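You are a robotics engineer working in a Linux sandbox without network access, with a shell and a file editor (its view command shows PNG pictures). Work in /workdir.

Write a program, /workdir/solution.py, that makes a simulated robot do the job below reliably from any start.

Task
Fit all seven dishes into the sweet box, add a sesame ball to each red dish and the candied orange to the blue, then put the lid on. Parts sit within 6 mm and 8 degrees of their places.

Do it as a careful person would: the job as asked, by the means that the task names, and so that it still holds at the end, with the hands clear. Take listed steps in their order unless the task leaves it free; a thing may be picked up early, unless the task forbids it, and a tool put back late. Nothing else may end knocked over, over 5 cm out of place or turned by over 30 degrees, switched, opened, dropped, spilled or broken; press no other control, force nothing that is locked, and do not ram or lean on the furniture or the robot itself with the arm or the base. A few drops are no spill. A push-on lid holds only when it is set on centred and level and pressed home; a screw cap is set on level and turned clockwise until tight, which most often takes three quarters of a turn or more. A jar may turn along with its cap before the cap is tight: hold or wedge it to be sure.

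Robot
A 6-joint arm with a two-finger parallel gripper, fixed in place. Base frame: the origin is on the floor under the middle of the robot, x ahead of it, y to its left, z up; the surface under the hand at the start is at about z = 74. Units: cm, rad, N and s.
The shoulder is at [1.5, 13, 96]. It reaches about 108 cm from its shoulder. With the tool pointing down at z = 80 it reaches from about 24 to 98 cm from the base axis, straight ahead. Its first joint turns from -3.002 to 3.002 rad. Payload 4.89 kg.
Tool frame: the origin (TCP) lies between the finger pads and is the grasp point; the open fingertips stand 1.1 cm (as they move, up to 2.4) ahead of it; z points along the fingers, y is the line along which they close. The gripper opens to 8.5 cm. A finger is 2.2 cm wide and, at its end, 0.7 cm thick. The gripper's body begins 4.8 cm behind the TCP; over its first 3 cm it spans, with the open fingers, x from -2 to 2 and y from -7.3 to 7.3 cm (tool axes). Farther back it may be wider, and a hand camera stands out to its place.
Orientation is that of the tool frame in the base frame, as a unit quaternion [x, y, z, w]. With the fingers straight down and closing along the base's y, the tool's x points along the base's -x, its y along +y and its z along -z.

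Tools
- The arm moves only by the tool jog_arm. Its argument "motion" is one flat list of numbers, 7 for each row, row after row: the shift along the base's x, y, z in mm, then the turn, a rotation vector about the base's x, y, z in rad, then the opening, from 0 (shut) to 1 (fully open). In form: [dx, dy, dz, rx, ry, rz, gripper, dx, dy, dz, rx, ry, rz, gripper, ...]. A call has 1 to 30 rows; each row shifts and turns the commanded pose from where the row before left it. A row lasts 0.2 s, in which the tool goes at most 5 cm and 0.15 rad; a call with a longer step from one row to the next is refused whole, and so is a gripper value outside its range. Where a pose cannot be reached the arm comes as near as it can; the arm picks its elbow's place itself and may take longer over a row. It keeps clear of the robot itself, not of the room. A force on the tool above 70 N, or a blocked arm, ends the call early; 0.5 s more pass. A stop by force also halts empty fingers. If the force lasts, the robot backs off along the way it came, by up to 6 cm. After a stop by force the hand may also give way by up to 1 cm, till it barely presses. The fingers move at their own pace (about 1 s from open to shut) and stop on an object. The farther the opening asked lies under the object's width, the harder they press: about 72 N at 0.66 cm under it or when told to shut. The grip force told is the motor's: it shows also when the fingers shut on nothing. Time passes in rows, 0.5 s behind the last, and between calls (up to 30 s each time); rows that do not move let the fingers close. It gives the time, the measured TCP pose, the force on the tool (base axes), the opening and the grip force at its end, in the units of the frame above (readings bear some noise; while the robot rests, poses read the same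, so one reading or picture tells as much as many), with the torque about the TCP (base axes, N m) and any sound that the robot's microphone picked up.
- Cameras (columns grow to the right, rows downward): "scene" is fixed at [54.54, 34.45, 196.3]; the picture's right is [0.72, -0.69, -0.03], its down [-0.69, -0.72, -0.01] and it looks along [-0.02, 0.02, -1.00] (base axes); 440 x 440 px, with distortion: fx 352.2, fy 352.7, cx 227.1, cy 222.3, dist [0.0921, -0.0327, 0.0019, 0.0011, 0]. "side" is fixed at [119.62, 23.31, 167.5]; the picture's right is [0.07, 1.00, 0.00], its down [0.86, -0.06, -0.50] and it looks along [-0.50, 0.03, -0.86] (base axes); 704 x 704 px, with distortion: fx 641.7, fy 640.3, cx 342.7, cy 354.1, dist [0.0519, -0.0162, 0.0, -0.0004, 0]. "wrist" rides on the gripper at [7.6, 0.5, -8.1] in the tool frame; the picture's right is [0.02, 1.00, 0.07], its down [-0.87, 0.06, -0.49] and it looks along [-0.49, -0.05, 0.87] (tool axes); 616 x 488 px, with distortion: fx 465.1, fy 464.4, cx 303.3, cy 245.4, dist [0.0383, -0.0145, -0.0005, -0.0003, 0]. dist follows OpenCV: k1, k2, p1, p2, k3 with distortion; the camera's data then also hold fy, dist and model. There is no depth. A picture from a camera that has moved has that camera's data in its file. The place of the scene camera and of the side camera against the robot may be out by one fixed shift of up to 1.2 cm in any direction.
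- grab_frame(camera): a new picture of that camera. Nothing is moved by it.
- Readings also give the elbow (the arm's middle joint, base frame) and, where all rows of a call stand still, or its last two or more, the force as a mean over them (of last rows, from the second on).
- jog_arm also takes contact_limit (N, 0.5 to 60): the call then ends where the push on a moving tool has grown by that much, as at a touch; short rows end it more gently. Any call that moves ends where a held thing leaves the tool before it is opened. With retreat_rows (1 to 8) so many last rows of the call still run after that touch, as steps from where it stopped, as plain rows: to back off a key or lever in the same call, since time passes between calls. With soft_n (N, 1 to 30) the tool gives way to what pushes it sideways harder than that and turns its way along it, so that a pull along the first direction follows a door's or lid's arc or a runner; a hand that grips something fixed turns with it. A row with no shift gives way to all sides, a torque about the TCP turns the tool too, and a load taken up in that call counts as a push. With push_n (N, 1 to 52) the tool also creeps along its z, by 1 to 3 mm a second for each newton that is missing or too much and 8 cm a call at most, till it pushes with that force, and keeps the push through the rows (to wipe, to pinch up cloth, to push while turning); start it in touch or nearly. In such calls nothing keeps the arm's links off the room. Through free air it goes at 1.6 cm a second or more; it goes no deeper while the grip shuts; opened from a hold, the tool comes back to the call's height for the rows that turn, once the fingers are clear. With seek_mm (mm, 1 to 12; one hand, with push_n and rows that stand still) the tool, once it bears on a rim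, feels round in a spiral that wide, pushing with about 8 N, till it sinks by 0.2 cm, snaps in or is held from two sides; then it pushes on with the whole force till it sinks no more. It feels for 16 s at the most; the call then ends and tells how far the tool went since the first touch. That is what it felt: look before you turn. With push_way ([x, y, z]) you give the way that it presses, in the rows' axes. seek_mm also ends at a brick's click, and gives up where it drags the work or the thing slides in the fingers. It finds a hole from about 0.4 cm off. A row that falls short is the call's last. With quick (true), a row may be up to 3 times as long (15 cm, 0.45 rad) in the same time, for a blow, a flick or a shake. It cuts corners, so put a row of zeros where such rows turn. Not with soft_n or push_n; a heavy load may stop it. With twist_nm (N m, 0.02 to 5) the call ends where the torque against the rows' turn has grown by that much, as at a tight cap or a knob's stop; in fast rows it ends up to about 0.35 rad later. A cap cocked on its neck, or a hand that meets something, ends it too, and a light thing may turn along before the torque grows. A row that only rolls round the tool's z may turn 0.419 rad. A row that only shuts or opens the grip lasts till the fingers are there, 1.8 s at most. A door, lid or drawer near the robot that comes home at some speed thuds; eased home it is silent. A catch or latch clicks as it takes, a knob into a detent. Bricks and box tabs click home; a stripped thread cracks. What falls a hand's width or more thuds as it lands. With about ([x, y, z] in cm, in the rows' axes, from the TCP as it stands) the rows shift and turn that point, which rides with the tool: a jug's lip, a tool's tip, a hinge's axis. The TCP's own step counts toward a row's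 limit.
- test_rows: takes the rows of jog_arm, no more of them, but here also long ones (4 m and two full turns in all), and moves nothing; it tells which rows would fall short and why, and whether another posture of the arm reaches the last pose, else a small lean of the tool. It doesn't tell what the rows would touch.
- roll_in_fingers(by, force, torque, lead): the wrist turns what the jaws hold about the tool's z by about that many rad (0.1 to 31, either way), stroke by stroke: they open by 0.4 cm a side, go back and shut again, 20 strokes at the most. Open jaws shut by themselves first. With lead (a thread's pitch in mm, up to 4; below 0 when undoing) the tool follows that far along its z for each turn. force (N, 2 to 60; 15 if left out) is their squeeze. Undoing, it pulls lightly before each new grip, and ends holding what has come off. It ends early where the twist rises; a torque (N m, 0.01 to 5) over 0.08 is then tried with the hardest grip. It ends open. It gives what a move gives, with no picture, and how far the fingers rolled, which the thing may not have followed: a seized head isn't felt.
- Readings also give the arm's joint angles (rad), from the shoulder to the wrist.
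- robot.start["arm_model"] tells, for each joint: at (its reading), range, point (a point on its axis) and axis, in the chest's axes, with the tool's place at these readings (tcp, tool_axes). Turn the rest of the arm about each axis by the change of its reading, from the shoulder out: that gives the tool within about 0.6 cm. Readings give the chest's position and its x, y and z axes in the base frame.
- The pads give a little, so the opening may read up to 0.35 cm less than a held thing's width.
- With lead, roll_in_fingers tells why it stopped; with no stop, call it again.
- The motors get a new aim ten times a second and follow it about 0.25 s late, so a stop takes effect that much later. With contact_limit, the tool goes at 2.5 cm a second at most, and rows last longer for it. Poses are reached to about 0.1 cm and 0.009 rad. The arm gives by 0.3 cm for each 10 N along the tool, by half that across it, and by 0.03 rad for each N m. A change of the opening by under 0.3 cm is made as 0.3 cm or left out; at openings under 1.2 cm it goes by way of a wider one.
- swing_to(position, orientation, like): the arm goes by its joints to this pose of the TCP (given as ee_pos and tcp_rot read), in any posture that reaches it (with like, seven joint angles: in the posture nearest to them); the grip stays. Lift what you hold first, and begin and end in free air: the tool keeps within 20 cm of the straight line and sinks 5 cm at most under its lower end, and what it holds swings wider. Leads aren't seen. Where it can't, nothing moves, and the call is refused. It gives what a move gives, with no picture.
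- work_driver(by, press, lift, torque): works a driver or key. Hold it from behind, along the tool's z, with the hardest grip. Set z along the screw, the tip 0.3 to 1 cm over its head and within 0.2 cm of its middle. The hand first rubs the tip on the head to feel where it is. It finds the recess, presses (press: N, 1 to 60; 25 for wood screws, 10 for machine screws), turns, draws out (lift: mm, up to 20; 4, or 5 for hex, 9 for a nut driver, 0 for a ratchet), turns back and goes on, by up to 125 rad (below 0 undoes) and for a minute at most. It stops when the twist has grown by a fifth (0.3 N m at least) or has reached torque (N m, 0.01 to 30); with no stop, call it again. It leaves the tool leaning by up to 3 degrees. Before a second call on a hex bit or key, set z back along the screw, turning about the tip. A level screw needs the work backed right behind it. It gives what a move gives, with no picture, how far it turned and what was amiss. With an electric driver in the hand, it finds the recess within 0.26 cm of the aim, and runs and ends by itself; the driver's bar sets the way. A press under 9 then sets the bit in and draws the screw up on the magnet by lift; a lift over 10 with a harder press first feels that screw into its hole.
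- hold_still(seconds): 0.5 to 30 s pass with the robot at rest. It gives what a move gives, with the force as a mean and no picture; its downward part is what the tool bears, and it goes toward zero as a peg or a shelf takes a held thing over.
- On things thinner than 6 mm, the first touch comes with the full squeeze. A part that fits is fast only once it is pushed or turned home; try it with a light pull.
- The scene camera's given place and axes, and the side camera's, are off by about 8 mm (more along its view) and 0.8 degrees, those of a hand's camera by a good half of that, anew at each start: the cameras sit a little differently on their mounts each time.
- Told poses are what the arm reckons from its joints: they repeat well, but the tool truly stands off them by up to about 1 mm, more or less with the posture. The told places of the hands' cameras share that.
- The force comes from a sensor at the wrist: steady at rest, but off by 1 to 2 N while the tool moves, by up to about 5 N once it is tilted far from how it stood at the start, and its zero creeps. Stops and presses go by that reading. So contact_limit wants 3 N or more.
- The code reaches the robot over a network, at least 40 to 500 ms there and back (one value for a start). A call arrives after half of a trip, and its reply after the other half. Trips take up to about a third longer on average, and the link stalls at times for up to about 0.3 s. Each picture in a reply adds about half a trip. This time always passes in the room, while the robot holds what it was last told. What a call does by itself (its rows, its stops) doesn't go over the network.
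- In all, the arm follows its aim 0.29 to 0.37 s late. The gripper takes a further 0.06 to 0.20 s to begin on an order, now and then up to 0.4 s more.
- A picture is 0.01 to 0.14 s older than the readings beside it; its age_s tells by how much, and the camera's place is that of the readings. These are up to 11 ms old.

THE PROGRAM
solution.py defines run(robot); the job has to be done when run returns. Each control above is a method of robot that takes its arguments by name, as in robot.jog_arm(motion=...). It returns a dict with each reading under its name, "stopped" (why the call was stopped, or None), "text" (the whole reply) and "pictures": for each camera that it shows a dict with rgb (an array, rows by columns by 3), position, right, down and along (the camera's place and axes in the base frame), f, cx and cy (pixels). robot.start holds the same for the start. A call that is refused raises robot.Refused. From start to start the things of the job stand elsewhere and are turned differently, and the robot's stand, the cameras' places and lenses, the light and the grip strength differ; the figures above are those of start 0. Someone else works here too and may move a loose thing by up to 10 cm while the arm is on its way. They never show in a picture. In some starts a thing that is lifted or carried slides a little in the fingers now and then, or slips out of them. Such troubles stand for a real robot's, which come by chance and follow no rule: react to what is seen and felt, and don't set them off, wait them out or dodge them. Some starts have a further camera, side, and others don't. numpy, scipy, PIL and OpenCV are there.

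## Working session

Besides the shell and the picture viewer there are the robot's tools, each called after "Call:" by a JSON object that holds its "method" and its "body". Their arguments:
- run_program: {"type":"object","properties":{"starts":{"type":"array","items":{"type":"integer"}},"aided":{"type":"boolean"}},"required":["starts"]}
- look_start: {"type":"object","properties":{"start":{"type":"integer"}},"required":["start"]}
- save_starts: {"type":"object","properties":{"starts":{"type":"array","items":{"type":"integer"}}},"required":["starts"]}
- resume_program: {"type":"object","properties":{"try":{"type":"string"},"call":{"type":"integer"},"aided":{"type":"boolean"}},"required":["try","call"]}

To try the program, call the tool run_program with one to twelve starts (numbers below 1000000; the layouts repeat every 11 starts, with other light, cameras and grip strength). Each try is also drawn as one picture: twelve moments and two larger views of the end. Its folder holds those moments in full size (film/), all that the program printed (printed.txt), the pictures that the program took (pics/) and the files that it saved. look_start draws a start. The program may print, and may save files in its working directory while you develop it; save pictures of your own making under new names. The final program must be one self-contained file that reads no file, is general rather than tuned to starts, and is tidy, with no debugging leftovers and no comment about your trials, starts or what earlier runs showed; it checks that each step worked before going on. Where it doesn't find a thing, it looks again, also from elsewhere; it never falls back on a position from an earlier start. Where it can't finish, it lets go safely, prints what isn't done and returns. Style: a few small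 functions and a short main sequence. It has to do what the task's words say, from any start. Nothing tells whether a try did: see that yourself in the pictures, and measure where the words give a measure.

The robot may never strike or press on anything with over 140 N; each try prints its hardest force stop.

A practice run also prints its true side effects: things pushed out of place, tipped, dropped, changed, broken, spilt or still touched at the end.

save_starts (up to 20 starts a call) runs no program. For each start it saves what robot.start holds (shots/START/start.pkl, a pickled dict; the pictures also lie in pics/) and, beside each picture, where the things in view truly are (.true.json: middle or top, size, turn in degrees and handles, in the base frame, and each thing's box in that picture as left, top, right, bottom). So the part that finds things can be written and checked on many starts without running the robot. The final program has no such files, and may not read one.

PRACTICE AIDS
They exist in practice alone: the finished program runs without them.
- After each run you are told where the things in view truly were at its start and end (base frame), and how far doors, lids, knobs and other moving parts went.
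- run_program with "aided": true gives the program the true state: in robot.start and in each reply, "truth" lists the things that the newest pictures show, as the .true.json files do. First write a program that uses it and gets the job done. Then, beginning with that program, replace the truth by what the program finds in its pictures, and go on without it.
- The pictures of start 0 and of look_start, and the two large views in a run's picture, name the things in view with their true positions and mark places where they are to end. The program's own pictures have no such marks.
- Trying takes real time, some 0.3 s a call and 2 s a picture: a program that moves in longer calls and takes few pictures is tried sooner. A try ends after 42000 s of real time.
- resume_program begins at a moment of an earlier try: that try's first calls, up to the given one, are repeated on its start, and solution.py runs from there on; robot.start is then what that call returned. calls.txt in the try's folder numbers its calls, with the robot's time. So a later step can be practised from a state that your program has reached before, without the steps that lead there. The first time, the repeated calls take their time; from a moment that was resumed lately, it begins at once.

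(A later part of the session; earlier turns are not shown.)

```bash
cd /workdir && cat build.sh && wc -l src/*.py && cat src/1_shapes.py src/2_vision.py
```

```text
#!/bin/bash
cd /workdir/src
if [ "$1" = final ]; then cat *.py | grep -v '# DEBUG' > ../solution.py; else cat *.py ../dev/rec.py > ../solution.py; fi
python3 -m py_compile ../solution.py && wc -l ../solution.py
  216 src/1_shapes.py
  238 src/2_vision.py
   99 src/3_arm.py
  216 src/4_bench.py
  266 src/5_handling.py
   47 src/6_main.py
 1082 total
"""Packs the seven tangram dishes into the sweet box, adds the sweets and puts the lid on.

Lengths are in cm and poses are 4x4 matrices in the base frame. A thing's own frame lies under
its foot. The shapes below are proportions: their size, the table's height and the seat of the
wrist camera are measured anew in every run.
"""
from collections import Counter
from contextlib import suppress
from copy import copy
from dataclasses import dataclass
from itertools import chain, product

import cv2
import numpy as np
from scipy.ndimage import gaussian_filter1d
from scipy.spatial.transform import Rotation

inv, norm = np.linalg.inv, np.linalg.norm
QUARTER = np.pi / 2


class Mishap(Exception):
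    """A step went wrong, and may be tried again."""


class Stuck(Exception):
    """The job cannot go on."""


# ---------------------------------------------------------------- poses

def frame(rotation, position):
    pose = np.eye(4)
    pose[:3, :3], pose[:3, 3] = rotation, position
    return pose


def shift(x=0.0, y=0.0, z=0.0):
    return frame(np.eye(3), (x, y, z))


def turn(x=0.0, y=0.0, z=0.0):
    return frame(cv2.Rodrigues(np.array([x, y, z], float))[0], 0)


def apply(pose, points):
    return np.asarray(points) @ pose[:3, :3].T + pose[:3, 3]


def at_height(points, z):
    points = np.asarray(points, float)
    return np.concatenate([points, np.zeros_like(points[..., :1]) + z], -1)


def yaw_of(pose):
    return np.arctan2(pose[1, 0] - pose[0, 1], pose[0, 0] + pose[1, 1])


def tilt_of(pose):
    return np.arctan2(norm(pose[:2, 2]), pose[2, 2])


def apart(a, b):
    return norm(a[:2, 3] - b[:2, 3])


def levelled(pose, z):
    return shift(*pose[:2, 3], z) @ turn(z=yaw_of(pose))


def twist(start, end):
    return Rotation.from_matrix(end[:3, :3] @ start[:3, :3].T).as_rotvec()


def blend(start, end, share):
    return frame((turn(*twist(start, end) * share) @ start)[:3, :3], (start + (end - start) * share)[:3, 3])


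def line(start, end, step):
    count = int(max(norm((end - start)[:3, 3]) / step, norm(twist(start, end)) / 0.12)) + 1
    return [blend(start, end, (k + 1) / count) for k in range(count)]


def directions(count):
    angles = np.arange(count) * 2 * np.pi / count
    return np.column_stack([np.cos(angles), np.sin(angles)])


# ---------------------------------------------------------------- shapes

CELL = 4.64                     # a quarter of the side of the finished tangram
WALL_OUT, WALL_IN = 0.08, 0.385  # a dish's wall, measured inward from its tangram tile
DISH_TOP, DISH_FLOOR = 2.97, 0.33
BOX_FLOOR, BOX_RIM = 0.72, 2.05
LID_TOP, KNOB_TOP, KNOB_WIDTH = 4.78, 6.95, 2.75
SWEET_RADIUS, BALL_TOP, ORANGE_TOP = 1.94, 3.33, 1.78

TRIANGLE = np.array([(-1, 0), (1, 0), (0, 1)]) - (0, 2 ** 0.5 - 1)
SQUARE = np.array([(-1, -1), (1, -1), (1, 1), (-1, 1)])
OUTLINE = {
    "large": TRIANGLE * CELL * 2,
    "medium": TRIANGLE * CELL * 2 ** 0.5,
    "small": TRIANGLE * CELL,
    "square": SQUARE * CELL / 2 ** 0.5,
    "slanted": np.array([(-0.5, -0.5), (1.5, -0.5), (0.5, 0.5), (-1.5, 0.5)]) * CELL,
    "ball": directions(12) * SWEET_RADIUS,
    "orange": directions(12) * SWEET_RADIUS,
    "box": SQUARE * 10.93,
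    "lid": SQUARE * 10.55,
}
DISHES, SWEETS = ("large", "medium", "small", "square", "slanted"), ("ball", "orange")
TOP = dict.fromkeys(DISHES, DISH_TOP) | {"ball": BALL_TOP, "orange": ORANGE_TOP, "box": BOX_RIM, "lid": LID_TOP}
SYMMETRY = {"large": 1, "medium": 1, "small": 1, "square": 4, "slanted": 2, "ball": 16, "orange": 16, "box": 4, "lid": 4}
WALL = dict.fromkeys(DISHES, WALL_IN) | {"box": 1.58}  # the other things are solid

GOLD, RED, WARM, GREEN = (0.2, 0.8, -0.9), (1.0, -0.6, -0.4), (1.0, 0.2, -0.6), (0.0, 1.0, -0.3)
CHANNEL = dict.fromkeys(DISHES, GOLD) | dict.fromkeys(SWEETS, WARM) | {"box": RED, "lid": GREEN}


def sides(polygon):
    """Start, direction, outward normal and length of each side."""
    for start, end in zip(polygon, np.roll(polygon, -1, 0)):
        along = (end - start) / norm(end - start)
        yield start, along, np.array([along[1], -along[0]]), norm(end - start)


def inset(polygon, by):
    normals = np.array([side[2] for side in sides(polygon)])
    before = np.roll(normals, 1, 0)
    return polygon - by * (normals + before) / (1 + (normals * before).sum(1, keepdims=True))


def along_sides(polygon, step):
    """Rows of (x, y, normal x, normal y) along a polygon, sparing its corners."""
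    return np.array([[*(start + along * s), *normal] for start, along, normal, length in sides(polygon)
                     for s in np.linspace(0.75, length - 0.75, int(length / step))])


def around(centre, count):
    return np.array([[*centre, *normal] for normal in directions(count)])


def edge(stations, section, sign):
    """An outline: a cross-section of (outward, up) corners, repeated at each station.

    sign tells whether the thing's colour channel rises or falls outward across it.
    """
    section = np.resize(np.array(section, float), (7, 2))
    corners = at_height(stations[:, None, :2] + stations[:, None, 2:] * section[:, :1], section[:, 1:])
    return corners, at_height(sign * stations[:, 2:], 0)


def edges_of(kind):
    if kind in DISHES:
        edges = [edge(along_sides(inset(OUTLINE[kind], WALL_IN), 0.3), [(0, DISH_TOP)], 1)]
    elif kind == "box":
        rim = along_sides(SQUARE * 9.35, 0.6)
        edges = [edge(rim, [(0.15, BOX_RIM), (0, 1.8), (0, BOX_FLOOR)], 1),
                 edge(rim, [(0.57, 1.8), (0.41, BOX_RIM), (0.57, BOX_FLOOR)], -1)]
    elif kind == "lid":
        line, ring = along_sides(SQUARE * 8.85, 0.7), around((0, 0), 40)
        edges = [edge(line, [(-0.08 * sign, LID_TOP)], sign) for sign in (1, -1)]
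        edges += [edge(ring, [(3.1 - 0.08 * sign, LID_TOP)], sign) for sign in (1, -1)]
        edges += [edge(around(flower, 12), [(0.47, LID_TOP)], 1) for flower in SQUARE * 5.565]
    else:
        angles, bulge = np.array([0, 0.3, -0.3, 0.6, -0.6, 1, -1]), 1 if kind == "ball" else 0.05
        section = np.column_stack([SWEET_RADIUS * np.cos(angles) ** bulge, TOP[kind] * (1 + np.sin(angles)) / 2])
        edges = [edge(around((0, 0), 48), section, -1)]
    return [np.concatenate(part) for part in zip(*edges)]


EDGES = {kind: edges_of(kind) for kind in OUTLINE}
FACES = {kind: np.array([[*normal, normal @ start] for start, _, normal, _ in sides(OUTLINE[kind])]) for kind in OUTLINE}


@dataclass(eq=False)
class Thing:
    kind: str
    pose: np.ndarray
    size: float
    score: float = 0.0

    @property
    def middle(self):
        return apply(self.pose, (0, 0, TOP[self.kind] / 2 * self.size))

    def at(self, pose):
        return Thing(self.kind, pose, self.size)

    def twins(self):
        """The thing in each of the turns in which it looks the same."""
        count = SYMMETRY[self.kind]
        return [self.at(self.pose @ turn(z=2 * np.pi * k / count)) for k in range(count)]

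    def turned_like(self, pose):
        return min(self.twins(), key=lambda twin: norm(twist(pose, twin.pose)))

    def corners(self):
        prism = np.vstack([at_height(OUTLINE[self.kind], z) for z in (0, TOP[self.kind])])
        return apply(self.pose, prism * self.size)

    def foot(self):
        """Points round its bottom edge."""
        return apply(self.pose, at_height(along_sides(OUTLINE[self.kind], 0.9)[:, :2] * self.size, 0))

    def outside(self, points):
        """How far each point lies outside its outline; below 0 inside."""
        faces = FACES[self.kind]
        return (apply(inv(self.pose), points)[..., :2] @ faces[:, :2].T - faces[:, 2] * self.size).max(-1)

    def gap(self, points):
        """How near the points come to its walls."""
        outside, above = self.outside(points), apply(inv(self.pose), points)[:, 2] - TOP[self.kind] * self.size
        return np.max([outside, above, -outside - WALL.get(self.kind, np.inf) * self.size], axis=0).min()


# ---------------------------------------------------------------- pictures

GRID = 4  # cells per cm in the top views that shapes are searched in


def tip_reach(opening):
    """How far the fingertips stand ahead of the TCP."""
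    return np.interp(opening, (1.3, 2.5, 3.8, 5.1, 8.5), (2.44, 2.42, 2.3, 2.08, 1.1))


def finger_blocks(opening):
    """Corners of blocks that enclose the fingers and their knuckles, in the tool frame."""
    half, tip = opening / 2, tip_reach(opening)
    pad = list(product((-1.2, 1.2), (half - 0.05, half + 1.45), (tip - 3.8, tip + 0.1)))
    knuckle = [*product((-1.5, 1.5), (half - 0.05, half + 1.9), [tip - 3.6]), *product((-2, 2), (half / 2, half / 2 + 5.2), [-4.8])]
    return [np.array(block) * (1, side, 1) for block in (pad, knuckle) for side in (1, -1)]


class View:
    """A picture with its camera. `seat` is the camera's true pose within its told one."""

    def __init__(self, picture, seat=np.eye(4)):
        self.lens, self.seat = picture, seat
        self.rgb = picture["rgb"].astype(np.float32)
        self.told = frame(np.column_stack([picture[k] for k in ("right", "down", "along")]), picture["position"])
        self.clear = np.zeros(self.rgb.shape[:2], np.uint8)
        self.clear[3:-3, 3:-3] = 1

    @property
    def pose(self):
        return self.told @ self.seat

    def pixels(self, points):
        """Where points given in the camera's frame lie in the picture."""
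        lens, depth = self.lens, np.maximum(points[..., 2], 0.5)
        k1, k2, p1, p2, k3 = lens.get("dist", np.zeros(5))
        x, y = points[..., 0] / depth, points[..., 1] / depth
        r = np.minimum(x * x + y * y, 1.5)
        radial = 1 + r * (k1 + r * (k2 + r * k3)) + 2 * (p1 * y + p2 * x)
        return np.stack([lens["f"] * (x * radial + p2 * r) + lens["cx"],
                         lens.get("fy", lens["f"]) * (y * radial + p1 * r) + lens["cy"]], -1)

    def project(self, points):
        return self.pixels(apply(inv(self.pose), points))

    def shows(self, points):
        return sample(self.clear, self.project(points), cv2.INTER_NEAREST) > 0

    def without(self, solids):
        """The view, less what the solids cover; each is given by its corners."""
        view = copy(self)
        view.clear = self.clear.copy()
        for corners in solids:
            hull = cv2.convexHull(np.clip(self.project(corners), -9000, 9000).astype(np.int32))
            cv2.fillConvexPoly(view.clear, hull, 0)
        return view

    def zoom(self, point):
        """Pixels per cm at a point."""
        return self.lens["f"] / norm(point - self.pose[:3, 3])


def sample(image, pixels, how=cv2.INTER_LINEAR):
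    grid = pixels.reshape(len(pixels), -1, 2).astype(np.float32)
    return cv2.remap(image, grid, None, how, borderMode=cv2.BORDER_REPLICATE).reshape(pixels.shape[:-1] + image.shape[2:])


def top_view(view, z):
    """The picture laid onto the plane at height z: colours, a mask and each cell's place."""
    coarse = np.mgrid[-60:130:3, -130:130:3].reshape(2, -1).T
    coarse = coarse[view.shows(at_height(coarse, z)) & (norm(coarse, axis=1) < 130)]
    low, high = coarse.min(0) - 3, coarse.max(0) + 3
    places = at_height(np.stack(np.meshgrid(*(np.arange(a, b, 1 / GRID) for a, b in zip(low, high))), -1), z)
    blur = max(0.01, 0.35 * (view.lens["f"] / (view.pose[2, 3] - z) / GRID - 1))
    colours = sample(cv2.GaussianBlur(view.rgb, None, blur), view.project(places), cv2.INTER_CUBIC)
    return colours, view.shows(places), places


def rise_maps(image, valid):
    """For 24 directions: how clearly the image rises that way at or beside each cell, 0 to 100."""
    gx, gy = (cv2.Sobel(image, cv2.CV_32F, *axis, scale=1 / 8) for axis in ((1, 0), (0, 1)))
    maps = []
    for x, y in directions(24).tolist():
        rise = np.maximum(gx * x + gy * y - 1.5 * abs(gx * y - gy * x) - 2, 0)
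        rise = np.where(valid, 100 * rise / (rise + 5), np.float32(20))
        maps.append((0.7 * cv2.dilate(rise, np.ones((3, 3))) + 0.3 * rise).astype(np.uint16))
    return maps


def match(maps, kind, size):
    """Slides and turns a shape's edges over the rise maps: best score and yaw of each cell."""
    corners, normals = EDGES[kind]
    chosen = np.linspace(0, len(normals) - 1, 40).astype(int)
    points, normals = corners[chosen, 0] * size, normals[chosen]
    radius = norm(points[:, :2], axis=1).max()
    pad, (rows, columns) = int(radius * GRID) + 2, maps[0].shape
    maps = [np.pad(rise, pad, constant_values=20) for rise in maps]
    best, best_yaw = np.zeros((rows, columns), np.uint16), np.zeros((rows, columns))
    for yaw in np.arange(0, 2 * np.pi / SYMMETRY[kind], 0.45 / radius):
        offsets = np.rint(apply(turn(z=yaw), points)[:, :2] * GRID).astype(int) + pad
        ways = (apply(turn(z=yaw), normals)[:, :2] @ directions(24).T).argmax(1)
        total = np.zeros_like(best)
        for (x, y), way in zip(offsets, ways):
            total += maps[way][y:y + rows, x:x + columns]
        best_yaw[total > best] = yaw
        best = np.maximum(best, total)
    return best / (100 * len(points)), best_yaw


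def candidates(view, kinds, foot, size, count=3):
    """The best matches in a picture for kinds of things that share a colour channel."""
    z = foot + EDGES[kinds[0]][0][0, 0, 2] * size
    colours, valid, places = top_view(view, z)
    maps, found = rise_maps(colours @ np.float32(CHANNEL[kinds[0]]), valid), []
    for kind in kinds:
        scores, yaws = match(maps, kind, size)
        for _ in range(count):
            cell = np.unravel_index(scores.argmax(), scores.shape)
            found.append(Thing(kind, shift(*places[cell][:2], foot) @ turn(z=yaws[cell]), size, scores[cell]))
            cv2.circle(scores, (int(cell[1]), int(cell[0])), 3 * GRID, 0, -1)
    return sorted(found, key=lambda thing: -thing.score)


def outline_in(view, thing):
    """Where a thing's edges should show, and the direction in which each should rise."""
    corners, normals = EDGES[thing.kind]
    pose = inv(view.pose) @ thing.pose
    pixels = view.pixels(apply(pose, corners * thing.size))
    tangents = np.cross((0, 0, 0.05), normals)
    along = view.pixels(apply(pose, corners[:, 0] * thing.size + tangents)) - pixels[:, 0]
    across = along[:, ::-1] * (-1, 1) / (norm(along, axis=1, keepdims=True) + 1e-9)
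    outermost = np.einsum("nkc,nc->nk", pixels, across).argmin(1)
    return pixels[np.arange(len(pixels)), outermost], across


def find_edges(view, thing, reach):
    """Looks for each edge point within `reach` cm: offsets in pixels, found, in sight."""
    pixels, across = outline_in(view, thing)
    span = max(2.0, reach * view.zoom(thing.pose[:3, 3]))
    steps = np.arange(-span - 2, span + 2.1, 0.5)
    probes = pixels[:, None] + across[:, None] * steps[:, None]
    profiles = sample(view.rgb, probes, cv2.INTER_CUBIC) @ CHANNEL[thing.kind]
    clear = sample(view.clear, probes, cv2.INTER_NEAREST)
    rise = 2 * gaussian_filter1d(profiles, 1.4, axis=1, order=1, mode="nearest") * clear
    crests = rise * (rise >= np.roll(rise, 1, 1)) * (rise >= np.roll(rise, -1, 1))
    peak = (crests * (1 - 0.3 * abs(steps) / span))[:, 3:-3].argmax(1) + 3
    before, top, after = (rise[np.arange(len(peak)), peak + k] for k in (-1, 0, 1))
    offsets = steps[peak] + 0.25 * np.clip((after - before) / np.maximum(2 * top - before - after, 1e-6), -1, 1)
    in_sight = clear[:, abs(steps) < 3].all(1)
    return offsets, in_sight & (top > 2.5) & (top >= np.maximum(before, after)) & (before * after != 0), in_sight


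def agreement(view, thing):
    """The share of a thing's edge points in sight that the picture confirms, and their number."""
    tolerance = 0.22 if thing.kind in SWEETS else 0.06
    offsets, found, in_sight = find_edges(view, thing, 1.5 * tolerance)
    confirmed = found & (abs(offsets) < max(1.2, tolerance * view.zoom(thing.pose[:3, 3])))
    return confirmed.sum() / max(in_sight.sum(), 16), in_sight.mean()


def align(sightings, spread, reaches):
    """The parameters x for which the (view, thing) pairs of sightings(x) meet the pictures' edges.

    spread tells how far from 0 each parameter is likely to lie.
    """
    x, prior = np.zeros(len(spread)), np.diag(1 / np.square(spread))
    for reach in reaches:
        pairs = sightings(x)
        offsets, found, _ = map(np.concatenate, zip(*(find_edges(*pair, reach) for pair in pairs)))
        pixels, across = map(np.concatenate, zip(*(outline_in(*pair) for pair in pairs)))
        nudged = [np.concatenate([outline_in(*pair)[0] for pair in sightings(x + d)]) for d in 1e-5 * np.eye(len(x))]
        slopes = ((np.array(nudged) - pixels) * across).sum(2).T / 1e-5
        step = np.zeros_like(x)
        for _ in range(8 if found.any() else 0):
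            misses = offsets - slopes @ step
            weights = found / (1 + (misses / max(0.6, 2 * np.median(abs(misses[found])))) ** 2) ** 2
            step = np.linalg.solve(slopes.T * weights @ slopes + prior, slopes.T * weights @ offsets - prior @ x)
        x = x + step
    return x


FLAT = (1, 1, 1e-4, 1e-5, 1e-5, 0.2)  # spreads of x, y, z and the turns about them
SEATED = (1, 1, 0.01, 1e-4, 1e-4, 0.2)
FREE = (1, 1, 0.5, 0.1, 0.1, 0.2)
NEAR = (0.4, 0.25, 0.12, 0.08)        # how far edges are looked for, round by round
FAR = (1.2, 0.8, 0.6) + NEAR


def correction(sightings, pivot, spread, reaches):
    """The one motion, in the axes of `pivot`, that fits the (view, thing) pairs to the pictures."""
    def motion(x):
        return pivot @ shift(*x[:3]) @ turn(*x[3:]) @ inv(pivot)

    return motion(align(lambda x: [(view, thing.at(motion(x) @ thing.pose)) for view, thing in sightings], spread, reaches))


def speckled(view, sweet):
    """Whether a sweet shows sesame seeds."""
    grid = np.stack(np.meshgrid(*[np.linspace(-1.1, 1.1, 33)] * 2), -1)
    patch = sample(view.rgb, view.project(sweet.middle) + grid * view.zoom(sweet.middle), cv2.INTER_CUBIC)[..., 1:].sum(2)
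    return np.std(cv2.GaussianBlur(patch, None, 1) - cv2.GaussianBlur(patch, None, 3)) > 0.03 * patch.mean()


def refine(views, guess, spread=FLAT, reaches=NEAR, pivot=None):
    """The guess, shifted and turned to fit the pictures, and scored."""
    if guess.kind in SWEETS:
        spread, reaches = (*spread[:3], 1e-5, 1e-5, 1e-5), np.maximum(reaches, 0.3)
    pivot = guess.pose if pivot is None else pivot
    thing = guess.at(correction([(view, guess) for view in views], pivot, spread, reaches) @ guess.pose)
    thing.score = min(agreement(view, thing)[0] for view in views)
    return thing


def confirm(views, guess, spread=FLAT, reaches=NEAR):
    """The fitted guess if the pictures show it beyond doubt, else None."""
    thing = refine(views, guess, spread, reaches)
    in_sight = min(agreement(view, thing)[1] for view in views)
    if thing.score < 0.84 or in_sight < {"box": 0.2, "lid": 0.3, "large": 0.7}.get(thing.kind, 0.9):
        return None
    return None if thing.kind in SWEETS and speckled(views[0], thing) != (thing.kind == "ball") else thing


def calibrate(groups, reaches):
    """Fits the camera's seat, the table's height and the size of things to (thing, views) groups."""
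    seat = groups[0][1][0].seat

    def sightings(x):
        pairs = []
        for (thing, views), own in zip(groups, x[8:].reshape(-1, 3)):
            fitted = Thing(thing.kind, thing.pose @ shift(*own[:2], x[6]) @ turn(z=own[2]), thing.size + x[7])
            for view in views:
                view.seat = seat @ shift(*x[:3]) @ turn(*x[3:6])
                pairs.append((view, fitted))
        return pairs

    return sightings(align(sightings, [0.3] * 3 + [0.006] * 3 + [1, 0.03] + [1, 1, 0.1] * len(groups), reaches))
```

```bash
cd /workdir && cat src/3_arm.py src/4_bench.py
```

```text
# ---------------------------------------------------------------- the arm

UPPER_ARM, FOREARM, ARM_OFFSET, WRIST_LINK, HAND = 42.5, 39.2, 12.7, 10.0, 24.2
FULL_OPENING = 8.5
DOWN = turn(y=np.pi)


class Arm:
    """Moves the tool to poses, and keeps track of the pose that it was last told."""

    def __init__(self, robot):
        self.robot, self.reading = robot, robot.start
        self.shoulder = np.add(robot.start["chest position"], robot.start["arm_model"]["point"][0])
        self.aim, self.opening = self.tool, FULL_OPENING

    @property
    def tool(self):
        return frame(Rotation.from_quat(self.reading["tcp_rot"]).as_matrix(), self.reading["ee_pos"])

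    @property
    def width(self):
        return self.reading["gripper_width"]

    @property
    def squeeze(self):
        return self.reading["gripper_force"]

    def bearing(self, point):
        return np.arctan2(point[1] - self.shoulder[1], point[0] - self.shoulder[0])

    def posture(self, pose):
        """A tool pose as the arm's heading and stretch, the TCP's height and the wrist's angles."""
        x, y, _ = pose[:3, 3] - HAND * pose[:3, 2] - self.shoulder
        radius = np.sqrt(max(x * x + y * y - ARM_OFFSET ** 2, 1.0))
        heading = np.arctan2(y, x) - np.arctan2(ARM_OFFSET, radius)
        pitch, roll, spin = Rotation.from_matrix((turn(z=-heading) @ pose @ DOWN)[:3, :3]).as_euler("YXZ")
        return np.array([heading, radius - WRIST_LINK * np.cos(pitch), pose[2, 3], pitch, roll, spin])

    def pose_of(self, posture):
        heading, stretch, height, pitch, roll, spin = posture
        axes = turn(z=heading) @ turn(y=pitch) @ turn(x=roll) @ turn(z=spin) @ DOWN
        wrist = self.shoulder + apply(turn(z=heading), (stretch + WRIST_LINK * np.cos(pitch), ARM_OFFSET, 0))
        return shift(*(wrist + HAND * axes[:3, 2])[:2], height) @ axes

    def reaches(self, *poses):
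        for _, stretch, height, pitch, roll, spin in map(self.posture, poses):
            rise = height - self.shoulder[2] + HAND * np.cos(pitch) * np.cos(roll) + WRIST_LINK * np.sin(pitch)
            span = np.hypot(stretch, rise)
            if not (17 < span < UPPER_ARM + FOREARM - 0.4 and -0.9 < pitch < 0.6 and abs(roll) < 0.7 and abs(spin) < 2.97):
                return False
            bend = np.arccos((UPPER_ARM ** 2 + span ** 2 - FOREARM ** 2) / (2 * UPPER_ARM * span))
            if np.arctan2(stretch, rise) - bend < -0.22:  # the upper arm would lean back against the stand
                return False
        return True

    def follow(self, poses, **options):
        """One row for each pose. False if the arm ended short of the last."""
        rows = []
        for before, after in zip([self.aim] + poses, poses):
            rows.append([*(10 * (after - before)[:3, 3]), *twist(before, after), self.opening / FULL_OPENING])
        for first in range(0, len(rows), 30):
            self.reading = self.robot.jog_arm(motion=np.ravel(rows[first:first + 30]).tolist(), **options)
            if self.reading["stopped"] or "out of reach" in self.reading["text"]:
                self.aim = self.tool
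                self.rest()
                return False
        self.aim = poses[-1]
        return True

    def move(self, pose, step=2.0, **options):
        return self.follow(line(self.aim, pose, step), **options)

    def arc(self, start, end, count):
        """Poses round the base from start to end. The tool's lean spins with it, so a load stays level."""
        postures = np.linspace(self.posture(start), self.posture(end), count + 1)
        spins = np.exp(1j * postures[:, 5])
        leans = (postures[:, 4] + 1j * postures[:, 3]) / spins
        leans = np.linspace(leans[0], leans[-1], count + 1) * spins
        postures[:, 3], postures[:, 4] = leans.imag, leans.real
        return [self.pose_of(posture) for posture in postures]

    def travel(self, pose, height, step=4.0):
        """Rises to at least `height`, swings round the base and comes down on the pose."""
        start, end = (shift(z=max(0, height - p[2, 3])) @ p for p in (self.aim, pose))
        rough = self.arc(start, end, 10)
        length = 10 * max(max(norm((b - a)[:3, 3]), 23 * norm((b - a)[:3, :3])) for a, b in zip(rough, rough[1:]))
        arc = self.arc(start, end, int(length / step) + 1)[1:]
        return self.follow(line(self.aim, start, step / 2) + arc + line(end, pose, step / 2))

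    def grip(self, opening):
        self.opening = opening
        self.follow([self.aim])

    def rest(self):
        """Lets the arm settle, and draws the reckoned aim toward the measured pose."""
        self.reading = self.robot.hold_still(seconds=0.5)
        self.aim = blend(self.aim, self.tool, 0.7)


# ---------------------------------------------------------------- what is where

@dataclass(frozen=True)
class Place:
    """Where a part belongs in the box; x and y are in cells."""
    name: str
    kind: str
    x: float
    y: float
    yaw: float
    z: float = BOX_FLOOR


INRADIUS = 2 ** 0.5 - 1
TANGRAM = [  # in an order that leaves each dish a free wall to be held by
    Place("first red dish", "large", 0, 2 - 2 * INRADIUS, np.pi),
    Place("second red dish", "large", 2 - 2 * INRADIUS, 0, QUARTER),
    Place("inner small dish", "small", 0, INRADIUS - 1, 0),
    Place("blue dish", "square", -1, 0, QUARTER / 2),
    Place("slanted dish", "slanted", 0.5, -1.5, 0),
    Place("outer small dish", "small", INRADIUS - 2, 1, -QUARTER),
    Place("medium dish", "medium", -1 - INRADIUS, -1 - INRADIUS, 1.5 * QUARTER),
]
DISH_OF = {
    Place("first sesame ball", "ball", 0, -0.08, 0, DISH_FLOOR): TANGRAM[0],
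    Place("second sesame ball", "ball", 0, -0.08, 0, DISH_FLOOR): TANGRAM[1],
    Place("candied orange", "orange", 0, 0, 0, DISH_FLOOR): TANGRAM[3],
}
CONTENTS, LID = TANGRAM + list(DISH_OF), Place("lid", "lid", 0, 0, 0)

ROUGH_TABLE = 74.0
SURVEY = [(42, 0), (45, 0.65), (68, 0.95), (68, 0.5), (95, 0.7), (96, 0.33),  # radius, angle from the box
          (96, 0), (96, -0.33), (95, -0.7), (68, -0.5), (68, -0.95), (45, -0.65)]
ORBIT = [(-2.6, 0.55, 1), (-1.3, 0.1, 1), (0, 0.6, 1), (1.2, 0.55, 1.2), (2.4, 0.1, 1)]
CLOSE_UP = {"lid": 36, "box": 36, "large": 30, "medium": 26, "slanted": 26, "square": 24, "small": 24, "ball": 24, "orange": 24}


class Bench:
    """The table, the box and the things around it, as the cameras last showed them."""

    def __init__(self, robot):
        self.robot, self.arm = robot, Arm(robot)
        self.bracket = inv(self.arm.tool) @ self.grab("wrist").told
        self.seat, self.box = np.eye(4), Thing("box", shift(60, 0, ROUGH_TABLE), 1.05)
        self.loose, self.packed, self.ground = [], {}, []

    @property
    def table(self):
        return self.box.pose[2, 3]

    @property
    def size(self):
        return self.box.size

    @property
    def skyline(self):
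        """The height of the tallest thing."""
        return self.table + (BOX_FLOOR + KNOB_TOP) * self.size

    def goal(self, place):
        base = self.box.pose
        if place in DISH_OF:
            base = levelled(self.packed[DISH_OF[place]].pose, self.table + BOX_FLOOR * self.size)
        position = np.array([place.x * CELL, place.y * CELL, place.z]) * self.size
        return Thing(place.kind, base @ shift(*position) @ turn(z=place.yaw), self.size)

    def missing(self):
        return [place for place in CONTENTS + [LID] if place not in self.packed]

    def others(self, thing):
        return [other for other in (self.box, *self.loose, *self.packed.values()) if other is not thing]

    def grab(self, camera, seat=np.eye(4)):
        return View(self.robot.grab_frame(camera=camera)["pictures"][camera], seat)

    def picture(self):
        self.arm.rest()
        return self.grab("wrist", self.seat).without(apply(self.arm.tool, finger_blocks(self.arm.width)))

    def look_at(self, point, distance, heading=0.0, lean=0.15):
        """A wrist picture with the point above the fingers, taken as nearly as asked."""
        eye, height = self.bracket @ turn(x=0.1), self.skyline + 5
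        options = product((0, 0.15, -0.15, 0.3, -0.3, 0.45, -0.45, 0.6, 0.75), (0, 0.5, -0.5, 1, -1, 2, -2), (1, 0.85, 0.7))
        for more_lean, more_heading, nearer in sorted(options, key=lambda o: abs(o[0]) + abs(o[1]) / 2 - o[2]):
            sight = turn(z=self.arm.bearing(point) + heading + more_heading) @ turn(y=-lean - more_lean) @ DOWN
            pose = shift(*point) @ sight @ turn(z=QUARTER) @ shift(z=-distance * nearer) @ inv(eye)
            pose = shift(z=max(0, height - pose[2, 3])) @ pose
            if self.arm.reaches(pose):
                self.arm.travel(self.arm.pose_of(self.arm.posture(pose)), height)
                break
        return self.picture()

    def look_around(self, thing):
        return [self.look_at(thing.middle, CLOSE_UP[thing.kind] * far, heading, lean) for heading, lean, far in ORBIT]

    def overview(self, heading=0.0):
        """Wrist pictures that cover the table to both sides of the box."""
        for radius, angle in SURVEY:
            point = apply(shift(*self.arm.shoulder[:2]) @ turn(z=self.arm.bearing(self.box.middle) + angle), (radius, 0, self.table))
            yield self.look_at(point, 46, heading)

    def search(self, kind):
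        """Wrist pictures of where the scene camera suspects a thing, then of the whole table from two sides."""
        scene = self.grab("scene")
        hints = [hint for q in np.arange(0.88, 1.15, 0.03) for hint in candidates(scene, [kind], self.table, self.size * q, 1)]
        yield self.look_at(max(hints, key=lambda hint: hint.score).middle, 44)
        yield from chain(self.overview(), self.overview(2.2))

    def find_box(self):
        """Finds the box and measures by it the table's height, the size of things and the camera's seat."""
        for view in self.search("box"):
            guesses = [candidates(view, ["box"], self.table, self.size * q, 1)[0] for q in np.arange(0.86, 1.17, 0.02)]
            guess = max(guesses, key=lambda guess: guess.score)
            if guess.score > 0.35:
                views = [view] + self.look_around(guess)
                if self.adopt(calibrate([(guess, views)], (2,) + FAR)):
                    return views
        raise Stuck("the box is nowhere to be seen")

    def adopt(self, sightings):
        """Takes over a calibration if it fits its pictures."""
        fits = np.mean([agreement(*pair)[0] for pair in sightings]) > 0.8
        if fits:
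            self.seat, self.box = sightings[0][0].seat, sightings[0][1]
        return fits

    def take_stock(self):
        box_views = self.find_box()
        for view in chain(box_views[:1], self.overview()):
            self.notice(view)
        gauges = [thing for thing in self.loose if thing.kind in ("large", "medium", "square", "slanted")]
        if gauges:
            dish = min(gauges, key=lambda thing: abs(norm(thing.middle[:2]) - 66))
            self.adopt(calibrate([(self.box, box_views), (dish, self.look_around(dish))], NEAR))

    def notice(self, view):
        """Brings the list of the things on the table up to date with a picture."""
        guesses = [guess for kinds in (["lid"], DISHES, SWEETS) for guess in candidates(view, kinds, self.table, self.size, 5)]
        seen = []
        for guess in sorted(guesses, key=lambda guess: list(CLOSE_UP).index(guess.kind)):
            if guess.score > 0.45 and all(other.outside(guess.middle) > 0.5 for other in [self.box] + seen):
                seen += filter(None, [confirm([view], guess)])
        unseen = [old for old in self.loose if all(new.outside(old.middle) > 0.5 for new in seen)]
        wanted, self.loose = Counter(place.kind for place in self.missing()), []
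        for thing in seen + sorted(unseen, key=lambda old: agreement(view, old)[1]):
            if wanted[thing.kind] > 0:
                wanted[thing.kind] -= 1
                self.loose.append(thing)
        self.ground += [point for thing in [self.box] + seen for point in thing.foot()[:, :2]]

    def examine(self, kind, point, heading):
        """The loose thing of a kind near a point, however it lies, measured from two sides; or None."""
        views = [self.look_at(point, CLOSE_UP[kind], heading + side, 0.3) for side in (-1, 1)]
        for view in views:
            self.notice(view)
        for rise, view in product((0, BOX_FLOOR, 2, 3, 4, 5), views[::-1]):
            guesses = candidates(view, [kind], self.table + rise * self.size, self.size)
            for guess in sorted(guesses, key=lambda guess: norm(guess.middle - point)):
                thing = confirm(views, guess, FREE) or confirm(views, guess, FREE, FAR)
                if thing and not any(other.kind == kind and norm(other.middle - thing.middle) < 1 for other in self.packed.values()):
                    if abs(thing.pose[2, 3] - self.table) < 0.4 and tilt_of(thing.pose) < 0.06:
                        thing = refine(views, thing.at(levelled(thing.pose, self.table)))
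                    self.loose = [thing] + [other for other in self.loose if norm(other.middle - thing.middle) > 1.5]
                    return thing
        self.loose = [other for other in self.loose if other.kind != kind or norm(other.middle - point) > 1]
        return None

    def find(self, kind):
        """A loose thing of a kind. If none is where it was last seen, looks there from higher up, then all over."""
        wider_views = self.search(kind)
        for heading in (0, 1.5, -1.5) * 10:
            known = [thing.middle for thing in self.loose if thing.kind == kind]
            if not known and (view := next(wider_views, None)):
                self.notice(view)
                continue
            point = max(known, key=lambda point: (self.box.outside(point) < 0, norm(point[:2])), default=self.box.middle)
            if thing := self.examine(kind, point, heading):
                return thing
            self.notice(self.look_at(point, 46, heading))
        raise Stuck(f"no {kind} part is to be seen")

    def filling(self, place, views):
        """The thing that the pictures show sitting in a place, or None."""
        goal = self.goal(place)
        guesses = chain([goal], (guess for view in views for guess in candidates(view, [goal.kind], goal.pose[2, 3], goal.size)))
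        for thing in filter(None, (confirm(views, guess, SEATED, NEAR[1:]) for guess in guesses)):
            if place in DISH_OF and self.packed[DISH_OF[place]].outside(thing.middle) < -1.5:
                return thing
            thing = thing.turned_like(goal.pose)
            if norm(thing.middle - goal.middle) < 0.45 and norm(twist(goal.pose, thing.pose)) < 0.09:
                return thing
        return None

    def inspect(self):
        """Looks at the box from two sides to see which places are filled."""
        views = [self.look_at(self.box.middle, CLOSE_UP["box"], heading, 0.27) for heading in (1.2, -1.2)]
        covered = any(thing.kind == "lid" and apart(thing.pose, self.box.pose) < 20 * self.size for thing in self.loose)
        if not covered:
            self.follow_box(views)
        for place in [LID] if covered else CONTENTS:
            self.packed.pop(place, None)
            if (place not in DISH_OF or DISH_OF[place] in self.packed) and (thing := self.filling(place, views)):
                self.packed[place] = thing
                self.loose = [other for other in self.loose if other.kind != thing.kind or apart(other.pose, thing.pose) > 3]

    def follow_box(self, views):
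        """Measures anew where the box stands, in case it was moved."""
        for guess in chain([self.box], (candidates(view, ["box"], self.table, self.size, 1)[0] for view in views)):
            guess = guess.turned_like(self.box.pose)
            contents = [apply(guess.pose @ inv(self.box.pose), self.goal(place).corners()) for place in TANGRAM]
            if box := confirm([view.without(contents) for view in views], guess):
                _d("    box", box.pose[:2, 3], np.ravel([agreement(view.without(contents), box) for view in views]))  # DEBUG
                self.box = box.at(levelled(box.pose, self.table))
                return
```

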